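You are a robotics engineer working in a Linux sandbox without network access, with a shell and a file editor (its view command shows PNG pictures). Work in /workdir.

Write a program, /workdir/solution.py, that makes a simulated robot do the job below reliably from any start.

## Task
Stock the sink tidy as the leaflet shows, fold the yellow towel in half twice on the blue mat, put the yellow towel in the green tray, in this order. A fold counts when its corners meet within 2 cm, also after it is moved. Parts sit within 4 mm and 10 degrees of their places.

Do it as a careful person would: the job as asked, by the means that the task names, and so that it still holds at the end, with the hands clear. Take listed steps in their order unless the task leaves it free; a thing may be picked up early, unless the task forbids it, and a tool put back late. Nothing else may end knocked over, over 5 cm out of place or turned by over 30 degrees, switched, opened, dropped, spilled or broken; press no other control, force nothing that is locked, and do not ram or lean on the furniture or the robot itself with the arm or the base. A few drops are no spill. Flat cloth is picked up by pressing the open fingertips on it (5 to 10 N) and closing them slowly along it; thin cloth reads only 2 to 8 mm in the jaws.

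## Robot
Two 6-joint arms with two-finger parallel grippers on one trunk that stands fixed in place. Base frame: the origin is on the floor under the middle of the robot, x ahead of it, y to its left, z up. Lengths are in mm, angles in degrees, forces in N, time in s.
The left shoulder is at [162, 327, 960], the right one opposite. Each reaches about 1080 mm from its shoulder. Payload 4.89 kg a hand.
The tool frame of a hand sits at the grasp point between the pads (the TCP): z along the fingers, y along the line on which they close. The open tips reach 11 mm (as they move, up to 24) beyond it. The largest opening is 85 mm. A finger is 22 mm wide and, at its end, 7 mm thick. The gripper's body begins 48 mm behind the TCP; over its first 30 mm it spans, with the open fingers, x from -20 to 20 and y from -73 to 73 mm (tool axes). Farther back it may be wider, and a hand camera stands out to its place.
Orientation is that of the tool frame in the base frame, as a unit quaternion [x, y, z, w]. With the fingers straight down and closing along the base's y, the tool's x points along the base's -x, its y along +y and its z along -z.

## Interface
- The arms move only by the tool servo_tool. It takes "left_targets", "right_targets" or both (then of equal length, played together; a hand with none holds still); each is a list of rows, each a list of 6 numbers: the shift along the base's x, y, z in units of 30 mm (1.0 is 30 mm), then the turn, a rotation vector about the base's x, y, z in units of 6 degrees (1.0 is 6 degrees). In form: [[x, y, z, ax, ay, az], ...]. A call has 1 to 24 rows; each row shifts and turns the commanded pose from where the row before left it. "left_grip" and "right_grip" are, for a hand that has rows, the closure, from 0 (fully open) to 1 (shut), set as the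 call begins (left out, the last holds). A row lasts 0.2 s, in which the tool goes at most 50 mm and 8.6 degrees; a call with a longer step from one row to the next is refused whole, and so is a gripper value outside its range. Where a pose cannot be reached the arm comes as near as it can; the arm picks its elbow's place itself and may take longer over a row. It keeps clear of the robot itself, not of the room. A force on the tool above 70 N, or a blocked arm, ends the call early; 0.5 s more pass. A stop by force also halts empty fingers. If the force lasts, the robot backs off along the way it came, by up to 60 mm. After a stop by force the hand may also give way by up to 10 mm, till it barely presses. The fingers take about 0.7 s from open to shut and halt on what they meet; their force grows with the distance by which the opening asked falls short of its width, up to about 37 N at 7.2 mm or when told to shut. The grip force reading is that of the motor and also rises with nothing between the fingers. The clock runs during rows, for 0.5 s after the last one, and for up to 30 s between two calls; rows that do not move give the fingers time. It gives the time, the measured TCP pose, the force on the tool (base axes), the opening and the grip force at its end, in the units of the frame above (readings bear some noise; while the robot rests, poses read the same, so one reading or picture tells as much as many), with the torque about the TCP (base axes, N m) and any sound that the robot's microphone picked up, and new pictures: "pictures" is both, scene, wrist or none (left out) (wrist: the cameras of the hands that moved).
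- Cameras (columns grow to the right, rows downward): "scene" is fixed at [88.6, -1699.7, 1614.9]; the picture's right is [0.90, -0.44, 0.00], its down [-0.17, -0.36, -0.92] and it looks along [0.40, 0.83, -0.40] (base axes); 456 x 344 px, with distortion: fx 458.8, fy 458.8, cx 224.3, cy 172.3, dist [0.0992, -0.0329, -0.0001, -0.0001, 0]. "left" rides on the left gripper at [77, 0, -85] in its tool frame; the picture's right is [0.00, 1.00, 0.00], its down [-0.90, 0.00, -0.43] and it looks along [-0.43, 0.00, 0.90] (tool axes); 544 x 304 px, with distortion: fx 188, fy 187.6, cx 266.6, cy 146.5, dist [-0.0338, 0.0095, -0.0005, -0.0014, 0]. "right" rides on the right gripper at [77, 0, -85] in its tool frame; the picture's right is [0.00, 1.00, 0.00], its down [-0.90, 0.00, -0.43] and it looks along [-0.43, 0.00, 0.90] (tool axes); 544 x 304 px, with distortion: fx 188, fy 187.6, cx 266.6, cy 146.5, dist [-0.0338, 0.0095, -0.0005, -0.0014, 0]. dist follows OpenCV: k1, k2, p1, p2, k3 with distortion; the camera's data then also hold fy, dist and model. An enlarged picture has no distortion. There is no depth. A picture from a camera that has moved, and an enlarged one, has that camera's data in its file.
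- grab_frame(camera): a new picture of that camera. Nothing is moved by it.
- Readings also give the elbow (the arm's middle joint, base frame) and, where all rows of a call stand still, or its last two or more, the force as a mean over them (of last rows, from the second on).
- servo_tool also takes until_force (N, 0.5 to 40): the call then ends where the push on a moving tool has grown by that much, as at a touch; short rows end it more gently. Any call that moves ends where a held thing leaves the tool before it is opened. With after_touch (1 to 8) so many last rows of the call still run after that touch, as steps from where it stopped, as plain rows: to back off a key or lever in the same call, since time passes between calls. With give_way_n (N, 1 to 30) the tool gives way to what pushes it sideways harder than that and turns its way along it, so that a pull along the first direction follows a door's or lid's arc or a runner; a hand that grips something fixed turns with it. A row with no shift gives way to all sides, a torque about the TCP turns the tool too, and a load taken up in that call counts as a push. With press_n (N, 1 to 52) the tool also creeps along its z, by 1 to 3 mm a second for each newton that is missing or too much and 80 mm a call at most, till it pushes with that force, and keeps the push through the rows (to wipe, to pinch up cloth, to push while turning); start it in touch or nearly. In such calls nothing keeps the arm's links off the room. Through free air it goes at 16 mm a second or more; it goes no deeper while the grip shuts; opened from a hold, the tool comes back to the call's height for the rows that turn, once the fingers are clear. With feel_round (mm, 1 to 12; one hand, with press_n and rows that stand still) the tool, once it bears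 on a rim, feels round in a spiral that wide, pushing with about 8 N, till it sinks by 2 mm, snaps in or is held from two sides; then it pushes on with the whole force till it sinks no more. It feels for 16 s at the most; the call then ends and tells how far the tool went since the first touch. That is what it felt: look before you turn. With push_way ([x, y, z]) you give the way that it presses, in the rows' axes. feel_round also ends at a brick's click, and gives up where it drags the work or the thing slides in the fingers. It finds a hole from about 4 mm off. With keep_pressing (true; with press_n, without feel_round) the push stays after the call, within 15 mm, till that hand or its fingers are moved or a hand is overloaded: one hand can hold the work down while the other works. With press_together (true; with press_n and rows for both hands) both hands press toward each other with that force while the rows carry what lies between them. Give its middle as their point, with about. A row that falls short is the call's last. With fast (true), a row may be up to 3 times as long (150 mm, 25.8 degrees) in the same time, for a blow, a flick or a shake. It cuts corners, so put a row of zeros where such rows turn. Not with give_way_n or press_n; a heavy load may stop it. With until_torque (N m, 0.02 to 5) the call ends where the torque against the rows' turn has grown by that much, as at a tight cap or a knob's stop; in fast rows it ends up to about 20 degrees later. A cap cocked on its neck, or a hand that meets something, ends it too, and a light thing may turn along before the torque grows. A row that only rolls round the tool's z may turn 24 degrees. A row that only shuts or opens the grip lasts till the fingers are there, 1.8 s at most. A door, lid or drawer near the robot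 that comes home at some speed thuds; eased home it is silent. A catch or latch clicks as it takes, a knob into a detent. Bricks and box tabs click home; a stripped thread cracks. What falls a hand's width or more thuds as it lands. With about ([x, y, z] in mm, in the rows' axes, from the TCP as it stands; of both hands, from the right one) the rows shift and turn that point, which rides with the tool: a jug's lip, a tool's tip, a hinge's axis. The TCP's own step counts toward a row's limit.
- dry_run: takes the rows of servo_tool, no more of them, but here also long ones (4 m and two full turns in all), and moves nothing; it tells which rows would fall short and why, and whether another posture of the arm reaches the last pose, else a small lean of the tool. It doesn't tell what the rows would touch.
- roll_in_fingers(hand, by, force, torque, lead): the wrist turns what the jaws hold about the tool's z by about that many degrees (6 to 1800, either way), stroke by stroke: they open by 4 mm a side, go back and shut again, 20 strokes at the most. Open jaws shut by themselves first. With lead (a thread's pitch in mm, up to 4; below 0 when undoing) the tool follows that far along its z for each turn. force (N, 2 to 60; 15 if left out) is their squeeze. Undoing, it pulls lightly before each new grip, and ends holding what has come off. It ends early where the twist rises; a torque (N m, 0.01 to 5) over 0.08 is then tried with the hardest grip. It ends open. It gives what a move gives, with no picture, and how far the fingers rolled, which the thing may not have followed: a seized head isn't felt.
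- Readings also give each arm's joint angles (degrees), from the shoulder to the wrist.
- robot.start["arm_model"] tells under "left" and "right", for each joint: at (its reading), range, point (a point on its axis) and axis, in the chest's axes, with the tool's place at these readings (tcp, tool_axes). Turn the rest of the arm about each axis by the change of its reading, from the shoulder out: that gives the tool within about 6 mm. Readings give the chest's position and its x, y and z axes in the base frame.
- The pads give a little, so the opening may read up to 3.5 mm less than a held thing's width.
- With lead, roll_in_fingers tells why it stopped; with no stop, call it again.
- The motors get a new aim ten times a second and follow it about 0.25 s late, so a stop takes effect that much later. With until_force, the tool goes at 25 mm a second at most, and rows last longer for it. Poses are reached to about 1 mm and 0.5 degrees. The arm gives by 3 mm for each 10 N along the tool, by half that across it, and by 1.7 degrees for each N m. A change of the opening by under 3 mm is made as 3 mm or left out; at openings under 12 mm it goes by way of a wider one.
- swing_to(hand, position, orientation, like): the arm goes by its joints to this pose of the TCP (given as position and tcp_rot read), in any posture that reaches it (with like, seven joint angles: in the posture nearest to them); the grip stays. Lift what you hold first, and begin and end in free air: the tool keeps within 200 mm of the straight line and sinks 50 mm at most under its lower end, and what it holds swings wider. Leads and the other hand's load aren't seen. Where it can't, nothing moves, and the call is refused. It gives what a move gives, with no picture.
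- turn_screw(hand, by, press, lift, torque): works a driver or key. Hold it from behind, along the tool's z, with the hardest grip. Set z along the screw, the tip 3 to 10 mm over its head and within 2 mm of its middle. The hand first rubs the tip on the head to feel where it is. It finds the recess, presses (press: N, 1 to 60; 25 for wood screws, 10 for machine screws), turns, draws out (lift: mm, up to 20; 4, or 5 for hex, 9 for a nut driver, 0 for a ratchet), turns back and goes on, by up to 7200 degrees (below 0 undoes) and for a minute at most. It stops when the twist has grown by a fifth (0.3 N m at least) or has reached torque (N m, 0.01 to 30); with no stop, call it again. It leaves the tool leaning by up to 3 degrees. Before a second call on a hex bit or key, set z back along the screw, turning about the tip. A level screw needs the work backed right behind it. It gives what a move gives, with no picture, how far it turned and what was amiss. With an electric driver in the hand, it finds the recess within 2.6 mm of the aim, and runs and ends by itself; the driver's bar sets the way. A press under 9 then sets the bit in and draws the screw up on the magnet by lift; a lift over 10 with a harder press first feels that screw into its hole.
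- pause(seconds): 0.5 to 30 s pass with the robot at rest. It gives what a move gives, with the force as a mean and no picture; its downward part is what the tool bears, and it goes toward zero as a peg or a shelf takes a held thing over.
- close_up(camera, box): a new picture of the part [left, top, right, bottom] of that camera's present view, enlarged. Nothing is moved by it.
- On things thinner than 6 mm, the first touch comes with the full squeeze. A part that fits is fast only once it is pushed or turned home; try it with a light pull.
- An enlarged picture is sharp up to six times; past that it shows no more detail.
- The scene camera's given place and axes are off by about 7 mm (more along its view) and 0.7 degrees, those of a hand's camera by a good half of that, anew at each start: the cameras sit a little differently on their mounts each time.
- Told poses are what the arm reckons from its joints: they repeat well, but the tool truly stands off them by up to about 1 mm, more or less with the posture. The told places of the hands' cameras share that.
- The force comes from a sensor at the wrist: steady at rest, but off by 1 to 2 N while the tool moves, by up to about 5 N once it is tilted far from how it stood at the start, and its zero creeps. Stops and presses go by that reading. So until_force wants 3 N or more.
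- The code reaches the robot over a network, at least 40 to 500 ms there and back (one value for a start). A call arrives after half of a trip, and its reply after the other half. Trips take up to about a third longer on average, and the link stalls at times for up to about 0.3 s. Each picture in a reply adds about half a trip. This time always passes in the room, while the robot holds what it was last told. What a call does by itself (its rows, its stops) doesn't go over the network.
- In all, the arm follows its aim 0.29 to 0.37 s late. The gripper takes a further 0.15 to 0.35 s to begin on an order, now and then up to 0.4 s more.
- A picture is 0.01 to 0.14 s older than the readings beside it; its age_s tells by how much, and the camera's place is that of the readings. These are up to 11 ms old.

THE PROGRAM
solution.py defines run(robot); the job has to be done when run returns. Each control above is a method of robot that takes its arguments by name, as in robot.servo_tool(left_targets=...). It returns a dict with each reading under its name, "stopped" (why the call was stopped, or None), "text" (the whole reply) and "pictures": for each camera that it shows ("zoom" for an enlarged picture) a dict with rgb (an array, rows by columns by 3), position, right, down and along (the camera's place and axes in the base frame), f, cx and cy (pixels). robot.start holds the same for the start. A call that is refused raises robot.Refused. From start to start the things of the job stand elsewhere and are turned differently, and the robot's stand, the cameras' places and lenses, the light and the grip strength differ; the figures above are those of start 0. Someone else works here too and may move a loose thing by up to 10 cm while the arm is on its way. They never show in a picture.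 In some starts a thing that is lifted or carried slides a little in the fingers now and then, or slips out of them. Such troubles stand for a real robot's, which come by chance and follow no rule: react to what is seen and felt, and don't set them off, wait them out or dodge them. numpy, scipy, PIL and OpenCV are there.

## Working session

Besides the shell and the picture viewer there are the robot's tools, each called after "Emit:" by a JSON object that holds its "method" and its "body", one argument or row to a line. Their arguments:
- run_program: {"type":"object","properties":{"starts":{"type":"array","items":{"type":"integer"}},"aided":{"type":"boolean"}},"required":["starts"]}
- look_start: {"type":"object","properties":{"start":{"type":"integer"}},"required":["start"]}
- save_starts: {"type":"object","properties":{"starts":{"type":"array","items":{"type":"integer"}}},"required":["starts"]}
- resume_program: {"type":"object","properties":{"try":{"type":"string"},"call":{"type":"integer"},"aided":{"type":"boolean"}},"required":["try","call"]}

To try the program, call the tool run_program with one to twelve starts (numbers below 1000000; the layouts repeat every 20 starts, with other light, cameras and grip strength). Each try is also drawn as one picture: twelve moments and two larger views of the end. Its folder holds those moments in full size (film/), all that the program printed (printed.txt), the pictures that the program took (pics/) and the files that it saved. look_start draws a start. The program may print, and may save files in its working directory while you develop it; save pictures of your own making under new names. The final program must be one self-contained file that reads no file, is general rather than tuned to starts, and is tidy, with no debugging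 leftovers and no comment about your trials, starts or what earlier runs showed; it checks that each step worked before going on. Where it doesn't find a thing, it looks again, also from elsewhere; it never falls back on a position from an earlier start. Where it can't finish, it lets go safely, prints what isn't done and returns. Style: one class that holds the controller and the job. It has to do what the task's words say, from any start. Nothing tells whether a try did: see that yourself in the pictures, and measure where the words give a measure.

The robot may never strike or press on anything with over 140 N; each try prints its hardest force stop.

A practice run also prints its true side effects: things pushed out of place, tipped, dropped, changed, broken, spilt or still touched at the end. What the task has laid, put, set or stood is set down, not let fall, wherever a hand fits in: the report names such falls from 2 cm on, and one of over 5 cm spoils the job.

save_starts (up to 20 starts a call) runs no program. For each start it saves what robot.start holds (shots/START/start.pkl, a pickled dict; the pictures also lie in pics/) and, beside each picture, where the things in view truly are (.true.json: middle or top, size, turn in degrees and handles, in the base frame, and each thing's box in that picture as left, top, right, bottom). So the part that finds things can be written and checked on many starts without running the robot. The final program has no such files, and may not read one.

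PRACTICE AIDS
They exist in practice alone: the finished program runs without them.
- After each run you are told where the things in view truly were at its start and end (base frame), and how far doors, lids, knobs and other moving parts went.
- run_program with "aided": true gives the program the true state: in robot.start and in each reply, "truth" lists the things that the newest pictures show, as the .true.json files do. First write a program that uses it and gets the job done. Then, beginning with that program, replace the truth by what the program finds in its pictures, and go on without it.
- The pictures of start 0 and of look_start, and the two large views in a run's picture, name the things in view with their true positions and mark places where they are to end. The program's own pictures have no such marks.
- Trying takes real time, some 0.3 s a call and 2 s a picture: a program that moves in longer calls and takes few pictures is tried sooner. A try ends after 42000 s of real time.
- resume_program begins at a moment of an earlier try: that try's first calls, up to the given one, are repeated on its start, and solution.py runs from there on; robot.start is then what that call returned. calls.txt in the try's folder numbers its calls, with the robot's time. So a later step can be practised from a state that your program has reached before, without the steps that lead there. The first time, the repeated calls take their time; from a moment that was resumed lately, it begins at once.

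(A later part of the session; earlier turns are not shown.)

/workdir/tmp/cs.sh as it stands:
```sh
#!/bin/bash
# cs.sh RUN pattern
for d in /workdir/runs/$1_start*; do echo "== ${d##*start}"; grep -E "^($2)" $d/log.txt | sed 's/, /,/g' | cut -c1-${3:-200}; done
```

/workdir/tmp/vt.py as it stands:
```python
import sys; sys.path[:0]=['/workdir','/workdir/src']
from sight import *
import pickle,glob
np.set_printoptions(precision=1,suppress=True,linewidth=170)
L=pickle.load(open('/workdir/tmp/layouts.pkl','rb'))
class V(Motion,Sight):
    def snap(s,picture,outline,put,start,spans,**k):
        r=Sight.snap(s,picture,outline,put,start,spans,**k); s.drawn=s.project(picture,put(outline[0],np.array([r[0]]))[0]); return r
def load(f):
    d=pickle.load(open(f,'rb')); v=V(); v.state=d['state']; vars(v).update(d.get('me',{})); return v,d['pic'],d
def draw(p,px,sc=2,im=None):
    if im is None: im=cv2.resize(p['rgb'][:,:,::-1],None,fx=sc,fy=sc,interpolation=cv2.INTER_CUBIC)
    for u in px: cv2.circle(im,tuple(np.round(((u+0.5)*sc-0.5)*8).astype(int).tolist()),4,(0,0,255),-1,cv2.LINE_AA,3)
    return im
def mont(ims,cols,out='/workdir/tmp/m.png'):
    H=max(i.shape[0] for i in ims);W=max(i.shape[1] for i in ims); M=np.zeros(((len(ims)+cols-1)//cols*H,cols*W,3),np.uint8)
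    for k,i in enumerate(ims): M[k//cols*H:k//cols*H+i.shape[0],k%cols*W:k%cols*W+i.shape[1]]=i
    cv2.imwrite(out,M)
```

```bash
cd /workdir; cat src/sight.py
```

```text
import cv2
from motion import *

# Colours as the hand cameras show them; several for one name cover shade and glare.
COLOURS = {
    "mat": [(105, 122, 130), (110, 140, 165), (62, 72, 72), (200, 220, 232)],
    "brown": [(108, 63, 43), (48, 27, 19), (165, 100, 72), (130, 92, 80)],
    "white": [(165, 146, 122), (95, 85, 72), (235, 228, 212), (190, 184, 175)],
    "wood": [(180, 128, 74), (120, 82, 46), (240, 190, 125)],
    "yellow": [(185, 145, 28), (110, 82, 10), (250, 222, 75)],
    "green": [(58, 115, 52), (28, 52, 18), (100, 150, 95)],
    "moss": [(56, 79, 59), (32, 46, 35), (100, 125, 100)],
    "blue": [(50, 75, 115), (28, 36, 55)],
    "pink": [(240, 150, 128), (165, 92, 78), (254, 195, 172), (225, 180, 168)],
    "black": [(34, 30, 28), (58, 56, 56)],
}
# The parts in the leaflet's order: colours, the ratio of width to length if it is a block, the profile
# (height, radius or half length), the height of the fingertips and the width in the grip, and its socket's
# place along the tidy and rim height.
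PARTS = {
    "bottle": (("green", "white"), None, [(2, 22), (38, 22), (68, 22), (86, 22), (104, 11), (120, 11), (120, 3), (128, 3)], 62, 44, 109.6, 37),
    "brush": (("wood",), None, [(0, 24.5), (22, 24.5), (23.5, 26), (30, 25), (33, 11), (43, 13), (49, 16.5), (61, 16)], 19, 49, 46.3, 21),
    "stopper": (("black",), None, [(1, 15.5), (10, 18), (10, 7), (32, 7)], 18, 14, -12.1, 21),
    "block": (("moss", "blue"), 2 / 3, [(0, 24), (41, 24)], 14.5, 48, -64.0, 22),
    "soap": (("pink",), 1 / 2, [(2, 23.5), (38, 23.5)], 19, 48, -115.0, 22),
}
FOOT = TABLE + 4
SEAT = FOOT + 7


class Sight:
    @staticmethod
    def project(picture, points):
        """The pixels at which a picture shows points."""
        seen = (np.asarray(points, float) - picture["position"]) @ np.c_[picture["right"], picture["down"], picture["along"]]
        depth = np.maximum(seen[..., 2], 1.0)
        x, y = seen[..., 0] / depth, seen[..., 1] / depth
        if picture.get("dist") is not None:
            k1, k2, p1, p2, k3 = picture["dist"]
            r2 = np.minimum(x * x + y * y, 4.0)
            gain = 1 + r2 * (k1 + r2 * (k2 + r2 * k3))
            x, y = x * gain + 2 * p1 * x * y + p2 * (r2 + 2 * x * x), y * gain + p1 * (r2 + 2 * y * y) + 2 * p2 * x * y
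        return np.stack([picture["f"] * x + picture["cx"], picture.get("fy", picture["f"]) * y + picture["cy"]], -1)

    @staticmethod
    def sample(image, pixels, border=cv2.BORDER_CONSTANT):
        """An image's values at an array (rows, columns, 2) of pixels."""
        return cv2.remap(image, np.clip(pixels, -9999, 9999).astype(np.float32), None, cv2.INTER_LINEAR, borderMode=border)

    @staticmethod
    def lines(*strokes, pitch=2.0):
        """Points along strokes (lists of corners), and the stroke's direction at each."""
        points, ways = [], []
        for stroke in strokes:
            stroke = np.asarray(stroke, float)
            for a, b in zip(stroke, stroke[1:]):
                length = max(np.linalg.norm(b - a), 1e-6)
                count = max(1, round(length / pitch))
                points += list(a + np.outer((np.arange(count) + 0.5) / count, b - a))
                ways += [(b - a) / length] * count
        return np.array(points), np.array(ways)

    @staticmethod
    def placed(points, places):
        """A thing's own points in the base frame, for each of its places [x, y, yaw]."""
        places = np.atleast_2d(places)
        c, s = np.cos(np.radians(places[:, 2:3])), np.sin(np.radians(places[:, 2:3]))
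        x, y, z = np.asarray(points, float).T
        return np.stack([places[:, :1] + c * x - s * y, places[:, 1:2] + s * x + c * y, 0 * c + z], -1)

    def contrast(self, picture, outline, put, tries, blur):
        """How well an outline (points, directions) lies on a picture's edges, seen with a blur of so many mm.
        put(points, tries) places the points for each row of parameters."""
        points, ways = outline
        pixels = self.project(picture, put(points, tries))
        middle = tries[[len(tries) // 2]]
        along = self.project(picture, put(points + ways, middle))[0] - self.project(picture, put(points, middle))[0]
        lengths = np.maximum(np.linalg.norm(along, axis=1), 1e-6)
        reach = max(1.0, blur * np.median(lengths))
        normals = reach * along[:, ::-1] * [1, -1] / lengths[:, None]
        soft = cv2.GaussianBlur(np.log(picture["rgb"].astype(np.float32) + 12), (0, 0), max(0.8, reach / 2))
        a, b = (self.sample(soft, pixels + side * normals, cv2.BORDER_REPLICATE) for side in (1, -1))
        return ((np.sqrt(np.linalg.norm(a - b, axis=-1) + 0.03) - 0.33) * self.sample(picture["clear"], pixels)).mean(1)

    def snap(self, picture, outline, put, start, spans):
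        """The parameters within about `spans` of `start` that lay an outline best on the edges, and its contrast."""
        steps = [np.linspace(-span, span, 7) if span else [0.0] for span in spans]
        grid = np.stack(np.meshgrid(*steps), -1).reshape(-1, len(spans))
        best = np.array(start, float)
        for shrink in 0.5 ** np.arange(int(np.log2(spans[0] / 0.2)) + 1):
            tries = best + grid * shrink
            scores = self.contrast(picture, outline, put, tries, spans[0] * shrink / 4)
            best = tries[np.argmax(scores)]
        return best, scores.max()

    def calibrate(self, hand):
        """Finds how the camera sits off its given place by where it shows the pads of the open fingers."""
        rot, tcp = self.tool(hand)
        inner = self.state[hand + "_finger_gap"] / 2 + 0.2
        strokes = []
        for y, thick in ((inner, 6.15), (-inner, -6.15)):
            strokes += [[(-11.35, y, -22), (-11.35, y, 4)], [(-5, y, 10.8), (5, y, 10.8)],
                        [(11.35, y + thick, -22), (11.35, y + thick, 4)]]
            strokes += [[(10, y + 0.25 * thick, 8.15), (10, y + 0.85 * thick, 8.15)]] * 5
        outline = self.lines(*strokes, pitch=1.0)
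        picture = self.look(hand, rot.apply([(15, 58, 20), (15, -58, 20), (0, 0, -45)]) + tcp, raw=True)

        def put(points, tries):
            seen = rot.apply(points) + tcp - picture["position"] - rot.apply(tries[:, :3])[:, None]
            return picture["position"] + seen - np.radians(tries[:, 3, None, None]) * np.cross(picture["along"], seen)

        rough, _ = self.snap(picture, outline, put, np.zeros(4), (11, 11, 11, 0))
        fit = self.snap(picture, outline, put, rough, (2, 2, 2, 1))
        self.mounts[hand] = max(self.mounts[hand], fit, key=lambda mount: mount[1])

    def tool(self, hand):
        return Rot.from_quat(self.state[hand + "_tcp_rot"]), np.array(self.state[hand + "_position"])

    def look(self, hand, points=None, raw=False):
        """A picture of that hand's camera, enlarged to show the points, with the camera's true place."""
        rot, tcp = self.tool(hand)
        if points is None:
            picture = self.robot.grab_frame(camera=hand)["pictures"][hand]
        else:
            lens = self.robot.start["pictures"][hand]
            then = Rot.from_quat(self.robot.start[hand + "_tcp_rot"]) * rot.inv()
            pixels = self.project(lens, then.apply(np.asarray(points) - tcp) + self.robot.start[hand + "_position"])
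            limit = lens["rgb"].shape[1::-1]
            low = np.clip(pixels.min(0) - 4, 0, np.subtract(limit, 30))
            high = np.clip(pixels.max(0) + 4, low + 30, limit)
            picture = self.robot.close_up(camera=hand, box=[int(v) for v in (*low, *high)])["pictures"]["zoom"]
        mount = np.zeros(4) if raw else self.mounts[hand][0]
        roll = Rot.from_rotvec(np.multiply(picture["along"], mount[3]), degrees=True)
        picture = dict(picture, position=picture["position"] + rot.apply(mount[:3]), hand=hand,
                       right=roll.apply(picture["right"]), down=roll.apply(picture["down"]),
                       clear=np.ones(picture["rgb"].shape[:2], np.float32))
        half = self.state[hand + "_finger_gap"] / 2
        tip = TIP + 1 - 13 * (half / 42.5) ** 2
        finger = [(12, half - 1, half + 8, tip), (14, half - 1, half + 19, tip - 12), (22, half - 1, half + 45, -45)]
        for side, levels in () if raw else ((1, finger), (-1, finger), (1, [(25, -85, 85, -38), (25, -85, 85, -65)])):
            corners = [(i * x, side * y, z) for x, *ys, z in levels for y in ys for i in (1, -1)]
            self.hide(picture, rot.apply(corners) + tcp)
        return picture

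    def hide(self, picture, corners):
        """Marks the part of a picture that a body with these corners covers."""
        cv2.fillConvexPoly(picture["clear"], cv2.convexHull(self.project(picture, corners).astype(np.int32)), 0.0)

    @staticmethod
    def shares(rgb):
        """For each colour's name, how surely each pixel has it."""
        def features(colour):
            level = np.log(np.asarray(colour, np.float32) + 10)
            return np.stack([1.5 * (level[..., 0] - level[..., 1]), level[..., 2] - level[..., 1], 0.25 * level.mean(-1)], -1)

        seen = features(cv2.GaussianBlur(rgb, (0, 0), 0.8))
        off = np.array([np.min([((seen - features(c)) ** 2).sum(-1) for c in shades], 0) for shades in COLOURS.values()])
        weights = np.exp(-(off - off.min(0)) / 0.008)
        return dict(zip(COLOURS, (weights / weights.sum(0)).astype(np.float32)))

    def tint(self, picture, names):
        if "shares" not in picture:
            picture["shares"] = self.shares(picture["rgb"] * self.gains[picture["hand"]])
        return picture["clear"] * sum(picture["shares"][name] for name in names)

    def balance(self, picture):
        """Takes a camera's colour cast from how it shows the mat."""
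        mat = picture["rgb"][self.tint(picture, ["mat"]) > 0.8]
        if len(mat) > 5000:
            gains = COLOURS["mat"][0] / np.median(mat, 0)
            self.gains[picture["hand"]] = (gains / gains.mean()).astype(np.float32)
            del picture["shares"]

    @staticmethod
    def ring(z, radius, ratio=None, middle=0.0):
        """The corners of a level circle, or of a rectangle that lies across the x axis."""
        if ratio:
            return np.array([(middle + i * ratio * radius, j * radius, z) for i, j in ((1, 1), (1, -1), (-1, -1), (-1, 1), (1, 1))])
        angles = np.linspace(0, 2 * np.pi, 25)
        return np.c_[middle + radius * np.cos(angles), radius * np.sin(angles), z + 0 * angles]

    def search(self, picture, colours, inside, outside, near, reach, turns, least=1.0):
        """The place [x, y, yaw] on the mat about `near` where points `inside` show the colours and those `outside`
        don't. The share `least` of them should be in view."""
        layers = np.dstack([cv2.GaussianBlur(self.tint(picture, colours), (0, 0), 1.5), picture["clear"]])
        steps = np.arange(-reach, reach + 1, 4.0)
        best, score = None, -np.inf
        for turn in turns:
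            tries = near + np.stack(np.meshgrid(steps, steps, [turn]), -1).reshape(-1, 3)
            a, b = (self.sample(layers, self.project(picture, self.placed(points, tries))).mean(1) for points in (inside, outside))
            scores = a[:, 0] / np.maximum(a[:, 1], least) - b[:, 0] / np.maximum(b[:, 1], 0.2)
            scores[np.abs((tries[:, :2] - self.origin) @ self.back - 205) > 215] = -1
            if scores.max() > score:
                best, score = tries[np.argmax(scores)], scores.max()
        return best, score

    def part_outline(self, name, place, eye, foot):
        """Those edges of a part that are seen from `eye`, in the part's own frame."""
        ratio, profile = PARTS[name][1:3]
        eye = Rot.from_euler("z", -place[2], degrees=True).apply(eye - [*place[:2], 0])
        strokes = [self.ring(foot + z, r, ratio) for z, r in profile]
        if ratio:
            strokes += list(np.stack(strokes, 1)[:4])
        else:
            across = self.unit([eye[1], -eye[0], 0])
            strokes += [[side * r * across + [0, 0, foot + z] for z, r in profile] for side in (1, -1)]
        points, ways = self.lines(*strokes, pitch=2.5)
        rays = points + np.linspace(0.004, 0.6, 120)[:, None, None] * (eye - points)
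        x, y, z = np.abs(rays).transpose(2, 0, 1)
        out = np.maximum(x / ratio, y) if ratio else np.hypot(x, y)
        seen = (out > np.interp(z - foot, *np.transpose(profile), right=-1) - 0.3).all(0)
        return points[seen], ways[seen]

    def find_part(self, picture, name, near, reach, foot=FOOT):
        """The place [x, y, yaw] of an upright part, or None."""
        colours, ratio, profile = PARTS[name][:3]
        wide = max(r for _, r in profile)
        top = max(z for z, r in profile if r == wide)
        levels = (12, 78) if name == "bottle" else (top,)
        inside = np.vstack([self.ring(foot + z, wide * k, ratio)[:-1:1 if ratio else 3] for z in levels for k in (0.5, 0.85)])
        outside = self.lines(*[self.ring(foot + z, wide + 9, ratio) for z in levels], pitch=9)[0][::1 if ratio else 2]
        turns = np.arange(-80, 91, 10) if ratio and reach > 20 else [0]
        place, score = self.search(picture, colours[:1], inside, outside, near, reach, turns)
        for span in (8, 2):
            outline = self.part_outline(name, place, picture["position"], foot)
            place, contrast = self.snap(picture, outline, self.placed, place, (span, span, 1.5 * span if ratio else 0))
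        return place if score + contrast > (0.5 if name == "bottle" else 0.7) else None

    def tidy_outline(self):
        strokes = [self.ring(FOOT + 5, 34, 141 / 34)]
        for _, ratio, profile, _, _, middle, rim in PARTS.values():
            wide = max(r for _, r in profile)
            for extra in (1.4, 4.7):
                strokes.append(self.ring(FOOT + rim, wide + extra, ratio and (wide * ratio + extra) / (wide + extra), middle))
        return self.lines(*strokes, pitch=3)

    def find_tidy(self, picture, near):
        """The place [x, y, yaw] of the tidy, with its x towards the bottle's socket, or None."""
        inside = np.array([(x, y, FOOT + 5) for x in np.linspace(-132, 132, 12) for y in (-28, 28)])
        outside = self.lines(self.ring(FOOT + 5, 42, 3.55), pitch=24)[0]
        place, score = self.search(picture, ("white",), inside, outside, near, 150, np.arange(-88, 90, 4), 0.8)
        outline = self.tidy_outline()
        along, across, turn = (a.reshape(-1, 1) for a in np.meshgrid(np.arange(-110, 111, 2), np.arange(-6, 7, 2), [-1.5, 0, 1.5]))
        shifts = np.c_[along * self.heading(place[2]) + across * self.heading(place[2] + 90), turn]
        fits = []
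        for flip in (0, 180):
            tries = place + shifts + [0, 0, flip]
            rough = tries[np.argmax(self.contrast(picture, outline, self.placed, tries, 1.2))]
            fits.append(self.snap(picture, outline, self.placed, rough, (3, 3, 1.5)))
        place, contrast = max(fits, key=lambda fit: fit[1])
        return place if score > 0.3 and contrast > 0.15 else None

    def view(self, hand, spot, height, yaw, gap=85.0):
        """Points a hand's camera at a spot on the table, with the fingertips about so high above it."""
        leans = np.arange(-24.0, 60, 4)[:, None] * self.unit(np.subtract(spot[:2], [60, 420 * SIDE[hand]]))
        poses = np.c_[np.tile([*spot[:2], TABLE + height, yaw], (len(leans), 1)), leans]
        rots = self.rotation(poses)
        eye, ray = rots.apply([77, 0, -109]), rots.apply([-0.258, 0, 0.966])
        poses[:, :2] -= eye[:, :2] + ray[:, :2] * ((height + eye[:, 2]) / np.maximum(-ray[:, 2], 0.3))[:, None]
        free, slack = self.room(hand, poses, gap)
        other = np.tile(self.where(OTHER[hand]), (len(poses), 1))
        apart = self.apart(*((poses, other) if hand == "left" else (other, poses)), gap)
        cost = np.degrees(np.arccos(-ray[:, 2])) + np.linalg.norm(leans, axis=1)
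        cost += 4 * np.maximum(0, 20 - np.min([free, slack, apart], 0))
        self.travel(hand, poses[np.argmin(cost)], gap)

    def survey(self):
        """Looks over the table from high up and maps its colours. Finds the mat and the two trays on it."""
        cell, corner = 4.0, np.array([100.0, -1100.0])
        grid = np.dstack([*np.meshgrid(np.arange(330) * cell + corner[0], np.arange(520) * cell + corner[1]),
                          np.full((520, 330), TABLE)])
        names = (["mat"], ["green", "moss"], ["brown", "pink"])
        total, weight = np.zeros((*grid.shape[:2], len(names) + 1)), np.zeros((*grid.shape[:2], 1))
        self.move({hand: [np.r_[self.where(hand)[:2], 1120, self.where(hand)[3:]]] for hand in HANDS}, gap=85)
        for count, (x, y, lean) in enumerate(((530, -50, -10), (660, -50, 18), (640, 200, 10), (640, -300, 10))):
            self.move({hand: [self.pose((x, y + 250 * SIDE[hand]), 1130, 0, (lean, 0))] for hand in HANDS}, rest=1)
            for hand in HANDS:
                if count == 0:
                    self.calibrate(hand)
                picture = self.look(hand)
                self.balance(picture)
                layers = np.dstack([self.tint(picture, colours) for colours in names] + [picture["rgb"].mean(-1, np.float32)])
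                pixels = self.project(picture, grid)
                share = (self.sample(picture["clear"], pixels) / np.linalg.norm((grid - picture["position"]) / 500, axis=-1) ** 4)[..., None]
                seen = self.sample(layers, pixels)
                seen[..., 1] = np.minimum(seen[..., 1], self.sample(layers, self.project(picture, grid + 26 * UP))[..., 1])
                total += share * seen
                weight += share
            mat, green, brown, light = np.moveaxis(total / np.maximum(weight, 1e-9), -1, 0)
            box = self.patch(mat > 0.5, grid, 1500, join=True)
            if count == 0 or box is None:
                continue
            middle, angle, (long, wide) = box
            along, across = self.heading(angle), self.heading(angle + 90)
            u, v = (grid[..., :2] - middle) @ along, (grid[..., :2] - middle) @ across
            on_mat = (np.abs(u) < long / 2 + 10) & (np.abs(v) < wide / 2 + 10)
            trays = [self.patch(cv2.dilate(colour * on_mat, np.ones((2, 2))) > 0.5, grid, 500) for colour in (green, brown)]
            if all(trays):
                break
        else:
            raise Trouble("the mat with its two trays was not found")
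        beyond = [light[(np.abs(u) < long / 2) & (np.abs(side * v - wide / 2 - 130) < 80) & (weight[..., 0] > 0)] for side in (1, -1)]
        side = middle @ across if abs(middle @ across) > 400 else np.median(beyond[0]) - np.median(beyond[1])
        self.back = across * np.sign(side)
        self.aside = np.array([-self.back[1], self.back[0]])
        self.origin = middle - self.back * wide / 2
        for k, (depth, height) in enumerate(((425, 60), (450, 120), (480, 190), (510, 270))):
            self.blocks[k] = (self.origin + self.back * (depth + 150), self.bearing(self.back), (300, 1200), TABLE + height)
        self.blocks["green tray"] = (*trays[0], TABLE + 28)
        self.blocks["brown tray"] = (*trays[1], TABLE + 12)

    @staticmethod
    def patch(mask, grid, least, join=False):
        """The rectangle (middle, direction, size) round a map's largest patch, or round all that are large."""
        mask = cv2.morphologyEx(mask.astype(np.uint8), cv2.MORPH_OPEN, np.ones((3, 3)))
        _, labels, stats, _ = cv2.connectedComponentsWithStats(mask)
        areas = np.r_[0, stats[1:, cv2.CC_STAT_AREA]]
        if areas.max() < least:
            return None
        chosen = areas >= (areas.max() / 20 if join else areas.max())
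        middle, size, angle = cv2.minAreaRect(grid[chosen[labels]][:, :2].astype(np.float32))
        return np.array(middle), angle + 90 * (size[1] > size[0]), (max(size), min(size))
```

```bash
cd /workdir; tmp/cs.sh 035 'PINCH|CORN' 220
```

```text
== 180
CORN take_first [(1.71,'c1',2,1,[-199,-112]),(0.05,'c0',49,2,[-104,-15]),(0.02,'c0',3,2,[-72,14])] c2 [289,-59,26]
CORN take_first [(1.76,'c1',1,1,[-201,-110]),(0.37,'c1',73,1,[-108,-17]),(-1.81,'c2',26,26,[0,80])] c2 [289,-59,26]
PINCH (36,2.5) {'r': ([314,10,4],[160,12,-13],2.8)} t 30.2 call 22
PINCH (36,2.5) {'l': ([156,-63,3],[-12,18,5],2.4)} t 55.3 call 35
PINCH (36,2.5) {'l': ([241,126,6],[90,-8,-20],2.4),'r': ([233,-132,2],[-92,-8,0],2.8)} t 100.9 call 58
== 181
CORN take_first [(1.72,'c1',4,1,[-200,-111]),(0.77,'c2',85,26,[82,162]),(0.63,'c3',101,0,[85,166])] c2 [293,-74,26]
CORN take_first [(1.77,'c1',3,1,[-202,-111]),(0.37,'c1',71,1,[-110,-18]),(-2.0,'c2',27,26,[-4,76])] c2 [293,-74,26]
PINCH (36,2.5) {'r': ([319,-7,3],[160,12,-13],2.5)} t 31.1 call 22
PINCH (36,2.5) {'l': ([102,-37,2],[-23,3,7],0.8)} t 56.0 call 35
PINCH (36,2.5) {'l': ([92,-102,2],[-53,7,5],2.9)} t 92.3 call 51
PINCH (36,2.5) {'l': ([150,-84,7],[1,20,9],0.0)} t 126.7 call 67
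PINCH (36,2.5) {'l': ([135,-110,6],[0,24,8],2.5)} t 168.7 call 87
PINCH (36,2.5) {'l': ([186,-75,7],[-13,22,4],3.2)} t 202.4 call 103
== 182
CORN take_first [(1.74,'c1',4,1,[-199,-110]),(0.27,'c0',5,2,[-76,11]),(0.14,'c0',51,2,[-103,-20])] c2 [293,-74,26]
CORN take_first [(1.77,'c1',3,1,[-201,-110]),(0.12,'c1',73,1,[-109,-18]),(-1.96,'c2',25,26,[1,80])] c2 [293,-74,26]
PINCH (36,2.5) {'r': ([321,-5,5],[161,12,-13],2.4)} t 33.4 call 23
PINCH (36,2.5) {'l': ([123,-42,1],[3,7,8],2.0)} t 74.9 call 42
PINCH (36,2.5) {'l': ([201,140,0],[-84,-8,-1],2.8),'r': ([227,-122,1],[-84,-8,-1],2.8)} t 121.5 call 65
== 183
CORN take_first [(1.7,'c1',1,1,[-198,-112]),(0.08,'c0',4,2,[-77,9]),(0.08,'c3',99,0,[-309,-216])] c2 [291,-66,26]
CORN take_first [(1.78,'c1',2,1,[-199,-110]),(-0.12,'c1',76,1,[-108,-20])] c2 [291,-66,26]
PINCH (36,2.5) {'l': ([317,4,4],[71,11,9],2.8)} t 30.3 call 21
PINCH (36,2.5) {'r': ([95,-33,2],[82,-8,1],2.8)} t 58.2 call 34
PINCH (36,2.5) {'r': ([74,-24,2],[25,-3,7],1.6)} t 95.7 call 50
PINCH (36,2.5) {'r': ([81,-35,1],[60,-7,4],2.0)} t 134.3 call 66
PINCH (36,2.5) {'r': ([82,-22,2],[48,-6,5],1.6)} t 182.4 call 85
PINCH (36,2.5) {'r': ([80,-37,1],[79,-8,2],2.0)} t 219.8 call 101
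== 184
CORN take_first [(1.74,'c1',2,1,[-199,-111]),(0.14,'c0',5,2,[-75,14]),(0.14,'c0',48,2,[-105,-24])] c2 [289,-64,26]
CORN take_first [(1.68,'c1',1,1,[-201,-110]),(0.36,'c1',74,1,[-111,-20]),(-2.93,'c2',35,26,[0,81])] c2 [289,-64,26]
PINCH (36,2.5) {'r': ([313,5,4],[161,8,-11],2.7)} t 32.9 call 22
PINCH (36,2.5) {'l': ([125,-3,6],[42,9,14],2.3)} t 61.6 call 35
PINCH (36,2.5) {'l': ([189,122,2],[98,-7,-9],2.3),'r': ([225,-141,2],[-82,-8,-1],2.7)} t 109.9 call 58
== 185
CORN take_first [(1.72,'c1',1,1,[-198,-111]),(0.21,'c0',4,2,[-77,15]),(0.09,'c0',47,2,[-105,-14])] c2 [289,-77,26]
CORN take_first [(1.79,'c1',1,1,[-200,-110]),(0.41,'c1',72,1,[-110,-19])] c2 [289,-77,26]
PINCH (36,2.5) {'r': ([313,-6,2],[160,5,-10],1.6)} t 31.3 call 22
PINCH (36,2.5) {'l': ([181,-96,7],[-62,22,-24],3.1)} t 55.6 call 35
== 187
CORN take_first [(1.7,'c1',1,1,[-198,-111]),(0.14,'c0',48,2,[-102,-17]),(0.06,'c0',4,2,[-74,13])] c2 [289,-67,26]
CORN take_first [(1.73,'c1',2,1,[-202,-111]),(0.27,'c1',70,1,[-108,-16]),(-1.9,'c1',81,1,[-20,68])] c2 [289,-67,26]
PINCH (36,2.5) {'r': ([315,2,4],[160,12,-13],2.9)} t 38.5 call 22
PINCH (36,2.5) {'l': ([166,-85,4],[-38,14,-1],2.9)} t 66.3 call 35
PINCH (36,2.5) {'l': ([194,-70,7],[-22,22,0],3.2)} t 113.2 call 54
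PINCH (36,2.5) {'l': ([145,-96,3],[-60,11,-3],3.5)} t 175.6 call 81
== 189
CORN take_first [(1.67,'c1',1,1,[-199,-112]),(0.29,'c0',49,2,[-104,-19]),(0.07,'c0',5,2,[-73,13])] c2 [291,-55,26]
CORN take_first [(1.36,'c1',2,1,[-202,-111]),(0.24,'c1',74,1,[-110,-19]),(-0.49,'c2',30,26,[-191,-105])] c2 [291,-55,26]
PINCH (36,2.5) {'r': ([315,17,5],[161,20,-15],1.6)} t 33.9 call 22
== 191
CORN take_first [(1.67,'c1',2,1,[-199,-114]),(0.71,'c2',10,26,[89,171]),(0.65,'c2',90,26,[83,163])] c2 [289,-67,26]
CORN take_first [(1.61,'c1',0,1,[-202,-111]),(0.16,'c1',76,1,[-107,-20]),(-3.07,'c2',39,26,[-3,76])] c2 [289,-67,26]
PINCH (36,2.5) {'r': ([313,3,5],[160,12,-13],2.4)} t 32.4 call 23
PINCH (36,2.5) {'l': ([108,-102,3],[-42,11,1],3.6)} t 56.9 call 36
== 195
CORN take_first [(1.7,'c1',2,1,[-198,-111]),(0.13,'c0',2,2,[-73,10]),(0.12,'c3',98,0,[49,141])] c2 [289,-91,21]
CORN take_first [(1.61,'c1',3,1,[-201,-110]),(-0.87,'c1',41,1,[71,158]),(-1.18,'c1',45,1,[-107,-20])] c2 [289,-91,21]
PINCH (36,2.5) {'r': ([313,-16,8],[162,31,-19],0.8)} t 37.2 call 22
== 196
CORN take_first [(1.75,'c1',2,1,[-199,-111]),(0.2,'c0',46,2,[-105,-20]),(0.12,'c0',6,2,[-76,15])] c2 [289,-57,26]
CORN take_first [(1.75,'c1',2,1,[-199,-110]),(-1.17,'c1',82,1,[-111,-25])] c2 [289,-57,26]
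PINCH (36,2.5) {'r': ([312,14,2],[161,5,-10],0.0)} t 39.5 call 22
CORN take_first [(0.56,'c0',83,0,[-107,-15]),(-0.47,'c0',56,0,[-111,-22]),(-0.69,'c0',6,0,[-59,32])] c2 [289,-58,26]
CORN take_first [(-0.14,'c0',59,0,[-113,-34]),(-0.55,'c0',4,0,[-74,8]),(-2.13,'c0',71,0,[-32,48])] c2 [289,-58,26]
== 198
CORN take_first [(1.73,'c1',2,1,[-198,-109]),(0.2,'c0',22,2,[-12,80]),(0.16,'c0',5,2,[-79,8])] c2 [293,-71,26]
CORN take_first [(1.77,'c1',1,1,[-198,-109]),(-0.61,'c1',81,1,[-108,-20])] c2 [293,-71,26]
PINCH (36,2.5) {'l': ([317,-3,5],[71,12,9],2.8)} t 28.3 call 22
PINCH (36,2.5) {'r': ([127,-58,0],[69,-7,3],2.0)} t 54.5 call 35
PINCH (36,2.5) {'l': ([215,123,2],[3,0,-8],2.8),'r': ([229,-142,1],[3,0,-8],2.8)} t 99.9 call 58
PINCH (36,5.5) {'l': ([232,-128,2],[91,-14,-4],2.8),'r': ([65,-136,1],[46,-10,10],2.8)} t 158.6 call 90
PINCH (56,5) {'l': ([207,-39,2],[-37,-7,-9],3.6)} t 223.6 call 126
```

```bash
cd /workdir; for s in 196 195 189 180; do echo == $s; grep -nE "press|PINCH|mv pinch|!" runs/035_start$s/log.txt | head -12 | cut -c1-200; done; echo; for s in 161 167 171; do echo == $s;  grep -nE "press|PINCH" runs/030_start$s/log.txt | head -6 | cut -c1-200; done
```

```text
== 196
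24:  mv pinch 32.6 {'r': [939, -204, 743, 160, 7, -5]} [('r', [51, 41])] ap 444 err [0.4] gap [85.0, 36.4] 
25:   press 34.2 [(1.7, 36.4, 0.8, 6.4)]
26:   press 36.0 [(2.9, 20.3, 1.5, 6.3)]
27:   press 38.0 [(2.8, 1.0, 3.4, 4.6)]
28:  mv pinch 39.5 {'r': [937, -212, 747, 161, 5, -10]} [('r', [49, 36])] ap 443 err [3.6] gap [85.0, 0.0] 
29:PINCH (36, 2.5) {'r': ([312, 14, 2], [161, 5, -10], 0.0)} t 39.5 call 22
== 195
24:  mv pinch 30.5 {'r': [942, -5, 747, 160, 33, -15]} [('r', [46, 36])] ap 377 err [0.9] gap [85.2, 36.0] 
25:   press 32.1 [(7.7, 36.0, 0.2, 5.2)]
26:   press 33.8 [(8.8, 20.4, 1.4, 5.9)]
27:   press 35.7 [(8.6, 1.2, 1.8, 7.2)]
28:  mv pinch 37.2 {'r': [941, -12, 753, 162, 32, -19]} [('r', [45, 26])] ap 372 err [3.6] gap [85.2, 0.8] 
29:PINCH (36, 2.5) {'r': ([313, -16, 8], [162, 31, -19], 0.8)} t 37.2 call 22
== 189
24:  mv pinch 27.5 {'r': [939, -53, 745, 159, 22, -11]} [('r', [52, 35])] ap 401 err [0.9] gap [85.3, 35.6] 
25:   press 28.9 [(4.0, 35.9, 0.2, 7.4)]
26:   press 30.5 [(5.5, 20.3, 1.1, 6.3)]
27:   press 32.5 [(5.4, 1.6, 2.5, 6.1)]
28:  mv pinch 33.9 {'r': [937, -60, 749, 161, 20, -16]} [('r', [49, 28])] ap 399 err [3.3] gap [85.3, 1.6] 
29:PINCH (36, 2.5) {'r': ([315, 17, 5], [161, 20, -15], 1.6)} t 33.9 call 22
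31:   ! 37.4 stopped in row 8 (right hand): the held thing left the tool; the comma []
== 180
24:  mv pinch 24.7 {'r': [940, -106, 744, 160, 14, -8]} [('r', [54, 36])] ap 420 err [0.1] gap [85.0, 36.0] 
25:   press 25.9 [(2.9, 36.4, 0.1, 6.4)]
26:   press 27.4 [(4.2, 19.9, 1.3, 5.8)]
27:   press 29.0 [(4.4, 2.8, 5.5, 5.0)]
28:  mv pinch 30.2 {'r': [939, -114, 748, 160, 12, -13]} [('r', [52, 25])] ap 420 err [4.1] gap [85.0, 2.8] 
29:PINCH (36, 2.5) {'r': ([314, 10, 4], [160, 12, -13], 2.8)} t 30.2 call 22
39:  mv pinch 49.2 {'l': [779, -195, 744, -11, 16, 0]} [('l', [54, 32])] ap 83 err [1.0] gap [36.4, 2.8] 
40:   press 50.4 [(2.8, 36.8, 0.6, 6.3)]
41:   press 51.8 [(4.2, 20.3, 2.1, 5.4)]
42:   press 54.1 [(4.1, 2.4, 3.7, 4.2)]
43:  mv pinch 55.3 {'l': [781, -188, 748, -11, 18, 5]} [('l', [51, 27])] ap 120 err [4.0] gap [2.4, 2.8] 
44:PINCH (36, 2.5) {'l': ([156, -63, 3], [-12, 18, 5], 2.4)} t 55.3 call 35

== 161
25:   press 25.4 [(1.8, 36.3, 0.5, 7.2)]
26:   press 26.9 [(3.2, 18.1, 0.5, 6.2)]
27:   press 28.5 [(3.0, 2.2, 9.8, 5.1)]
29:PINCH (36, 2.5) {'r': ([320, -4, 3], [161, 9, -11], 2.2)} t 29.8 call 22
40:   press 49.4 [(-0.1, 36.3, 1.0, 7.3)]
41:   press 50.8 [(1.6, 18.5, 1.1, 6.0)]
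== 167
25:   press 20.4 [(2.8, 36.8, 0.7, 6.3)]
26:   press 21.9 [(4.0, 20.4, 1.3, 5.8)]
27:   press 24.2 [(4.0, 2.8, 5.7, 6.3)]
29:PINCH (36, 2.5) {'r': ([318, 8, 3], [161, 9, -11], 2.8)} t 25.5 call 21
40:   press 44.3 [(-0.6, 36.8, 1.0, 7.4)]
41:   press 45.8 [(0.5, 20.0, 1.7, 5.7)]
== 171
25:   press 26.7 [(1.9, 36.8, 1.2, 7.6)]
26:   press 28.9 [(3.3, 20.4, 0.0, 5.2)]
27:   press 30.6 [(4.6, 2.0, 28.0, 7.8)]
29:PINCH (36, 2.5) {'r': ([316, 2, 4], [160, 9, -12], 2.0)} t 31.9 call 22
40:   press 51.8 [(-0.4, 36.8, 1.0, 7.3)]
41:   press 54.0 [(0.9, 19.6, 0.0, 5.7)]
```

```bash
cd /workdir; tmp/cs.sh 035 'TIP take_tip|TAUT' 200
```

```text
== 180
TIP take_tip l ([134,-95],74) [(2,[-7,16,31])]
TIP take_tip l ([144,-84],79) [(2,[-17,5,31])]
TAUT 324 [(1,[-3,0,3]),(2,[32,-10,-20])]
== 181
TIP take_tip l ([92,-59],71) [(2,[0,1,0])]
TIP take_tip l ([93,-58],67) [(2,[-1,0,0])]
TAUT 392 [(1,[3,0,4]),(1,[-227,320,5])]
TIP take_tip l ([77,-136],81) []
TIP take_tip l ([73,-116],36) []
TAUT 391 [(1,[3,0,3]),(3,[2,7,59])]
TIP take_tip l ([134,-108],88) []
TIP take_tip l ([142,-107],92) []
TIP take_tip l ([101,-150],126) []
TIP take_tip l False []
TIP take_tip l ([103,-122],60) []
TIP take_tip l ([126,-133],91) []
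TAUT 389 [(1,[2,0,3]),(3,[43,29,57])]
TIP take_tip l ([171,-99],79) []
TIP take_tip l ([172,-95],78) []
TAUT 310 [(1,[5,-1,1]),(0,[-4,98,74])]
== 182
TIP take_tip l False [(3,[17,10,8])]
TIP take_tip l False [(3,[-26,12,12])]
TIP take_tip l ([122,-62],92) [(2,[-3,-5,0])]
TIP take_tip l ([119,-65],94) [(2,[0,-2,0])]
TAUT 369 [(1,[-1,0,2]),(2,[5,0,0])]
== 183
TIP take_tip r ([85,-60],71) []
TIP take_tip r ([91,-56],82) []
TAUT 391 [(1,[-3,-1,0]),(2,[36,48,25])]
TIP take_tip r ([53,-34],24) [(2,[-1,1,0])]
TIP take_tip r ([53,-34],25) [(2,[-1,1,0])]
TAUT 389 [(1,[-2,0,-1]),(2,[0,0,-1])]
TIP take_tip r ([69,-56],60) [(2,[0,0,1])]
TIP take_tip r ([70,-55],60) [(2,[-1,-1,1])]
TAUT 387 [(1,[-2,0,-1]),(2,[0,-1,-4])]
TIP take_tip r False []
TIP take_tip r ([66,-40],49) [(2,[0,0,0])]
TIP take_tip r ([66,-39],48) [(2,[0,-1,0])]
TAUT 389 [(1,[-3,0,-1]),(2,[0,0,-1])]
TIP take_tip r ([74,-60],77) [(2,[1,0,0])]
TIP take_tip r ([75,-59],79) [(2,[0,-1,0])]
TAUT 391 [(1,[-3,-1,-2]),(2,[0,0,-1])]
== 184
TIP take_tip l ([165,-54],129) [(2,[1,0,0])]
TIP take_tip l ([166,-54],132) [(2,[0,0,0])]
TAUT 311 [(1,[7,0,1]),(2,[25,20,33])]
== 185
TIP take_tip l ([158,-93],33) []
TIP take_tip l ([156,-98],29) []
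TAUT 305 [(1,[3,0,-5]),(0,[16,61,48])]
== 187
TIP take_tip l ([145,-101],51) []
TIP take_tip l ([145,-97],52) []
TAUT 0 [(1,[2,1,-5]),(1,[-181,259,-5])]
TIP take_tip l False [(3,[-2,13,3])]
TIP take_tip l ([177,-89],65) []
TIP take_tip l ([176,-88],69) []
TAUT 271 [(1,[3,1,-6]),(0,[-23,14,53])]
TIP take_tip l False []
TIP take_tip l ([89,-133],37) []
TIP take_tip l False []
TIP take_tip l ([122,-101],31) [(3,[-11,53,8])]
TIP take_tip l ([122,-101],30) [(3,[-11,53,8])]
TAUT 393 [(1,[0,1,-7]),(3,[0,-42,30])]
== 189
== 191
TIP take_tip l ([79,-110],29) [(3,[14,23,0])]
TIP take_tip l ([88,-116],48) [(3,[5,29,0])]
TAUT 357 [(1,[4,0,1]),(3,[45,37,75])]
== 195
== 196
== 198
TIP take_tip r ([118,-79],70) [(2,[1,2,6])]
TIP take_tip r ([118,-79],69) [(2,[1,2,6])]
TAUT 371 [(1,[-4,0,3]),(2,[-3,0,-9])]
```

```bash
cd /workdir/tmp; cat wm.py; ls ../runs/035_start198; python wm.py 035 180,183,195 take_first:0 3 200 0.7 200 0 && echo ok
```

```text
# work-frame ortho montage: wm.py run starts names cols half mm_per_px [depth across]
from vt import *
run,starts,names,cols,half,sc=sys.argv[1:7]; half=int(half); sc=float(sc); tiles=[]; N=int(2*half/sc)
dep,acr=map(float,sys.argv[7:9]) if len(sys.argv)>7 else (140,0)
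S=starts.split(',') if starts!='all' else sorted(d.split('start')[-1] for d in glob.glob(f'/workdir/runs/{run}_start*'))
for s in S:
    for n in names.split(','):
        n,k=(n.split(':')+['0'])[:2]; g=sorted(glob.glob(f'/workdir/runs/{run}_start{s}/[0-9]*_{n}?.pkl'))
        for f in (g if k=='*' else g[int(k):][:1] if -len(g)<=int(k) else []):
            v,p,D=load(f); v.lane=D["me"].get("lane",None)
            T=[t for t in D['truth'] or [] if t['name']=='yellow towel']
            if not T: continue
            C=np.array(T[0]['own_corners'])
            c=v.origin+dep*v.back+(v.lane+acr)*v.aside if v.lane is not None and dep>-500 else np.array(T[0]['centre'][:2])
            if dep<-1500: c=C[:,:2].mean(0)
            i,j=np.mgrid[:N,:N]; X=c+(half-i*sc)[...,None]*v.back+(half-j*sc)[...,None]*v.aside
            o=v.sample(p['rgb'],v.project(p,np.dstack([X,742+0*i])))[:,:,::-1].copy()
            for i,q in enumerate(C):
                if 730<q[2]<790:
                    u=(int((half-(q[:2]-c)@v.aside)/sc),int((half-(q[:2]-c)@v.back)/sc)); cv2.circle(o,u,2,(0,0,255),-1); cv2.putText(o,f'{i}'+(f'+{int(q[2]-741)}' if q[2]>746 else ''),(u[0]+4,u[1]+14),0,0.45,(255,0,255),1)
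            t=f"{s} {f.split('/')[-1][:3]}"; cv2.putText(o,t,(2,12),0,0.45,(0,0,0),2); cv2.putText(o,t,(2,12),0,0.45,(255,255,255),1); tiles.append(o)
mont(tiles,int(cols))
001_calibratel.pkl
002_surveyl.pkl
003_calibrater.pkl
004_surveyr.pkl
005_surveyl.pkl
006_surveyr.pkl
007_calibratel.pkl
008_take_firstl.pkl
009_take_firstl.pkl
010_take_tipr.pkl
011_take_tipr.pkl
012_taut.png
013_lay_down.png
014_take_edger.pkl
015_take_edgel.pkl
016_take_edger.pkl
017_fold_hang.png
018_foldl.pkl
019_foldr.pkl
020_fold_hang.png
021_foldl.pkl
022_foldr.pkl
023_fold_down.png
024_take_edger.pkl
025_take_edgel.pkl
026_take_edger.pkl
027_fold_hang.png
028_foldl.pkl
029_foldr.pkl
030_fold_hang.png
031_foldl.pkl
032_foldr.pkl
033_fold_hang.png
034_foldl.pkl
035_foldr.pkl
036_fold_down.png
037_find_trayr.pkl
038_put_in_trayl.pkl
039_put_in_trayl.pkl
040_lay_hang.png
041_lay_down.png
042_put_in_trayl.pkl
calls.txt
film
film.png
log.txt
pics
printed.txt
solution.py
ok
```

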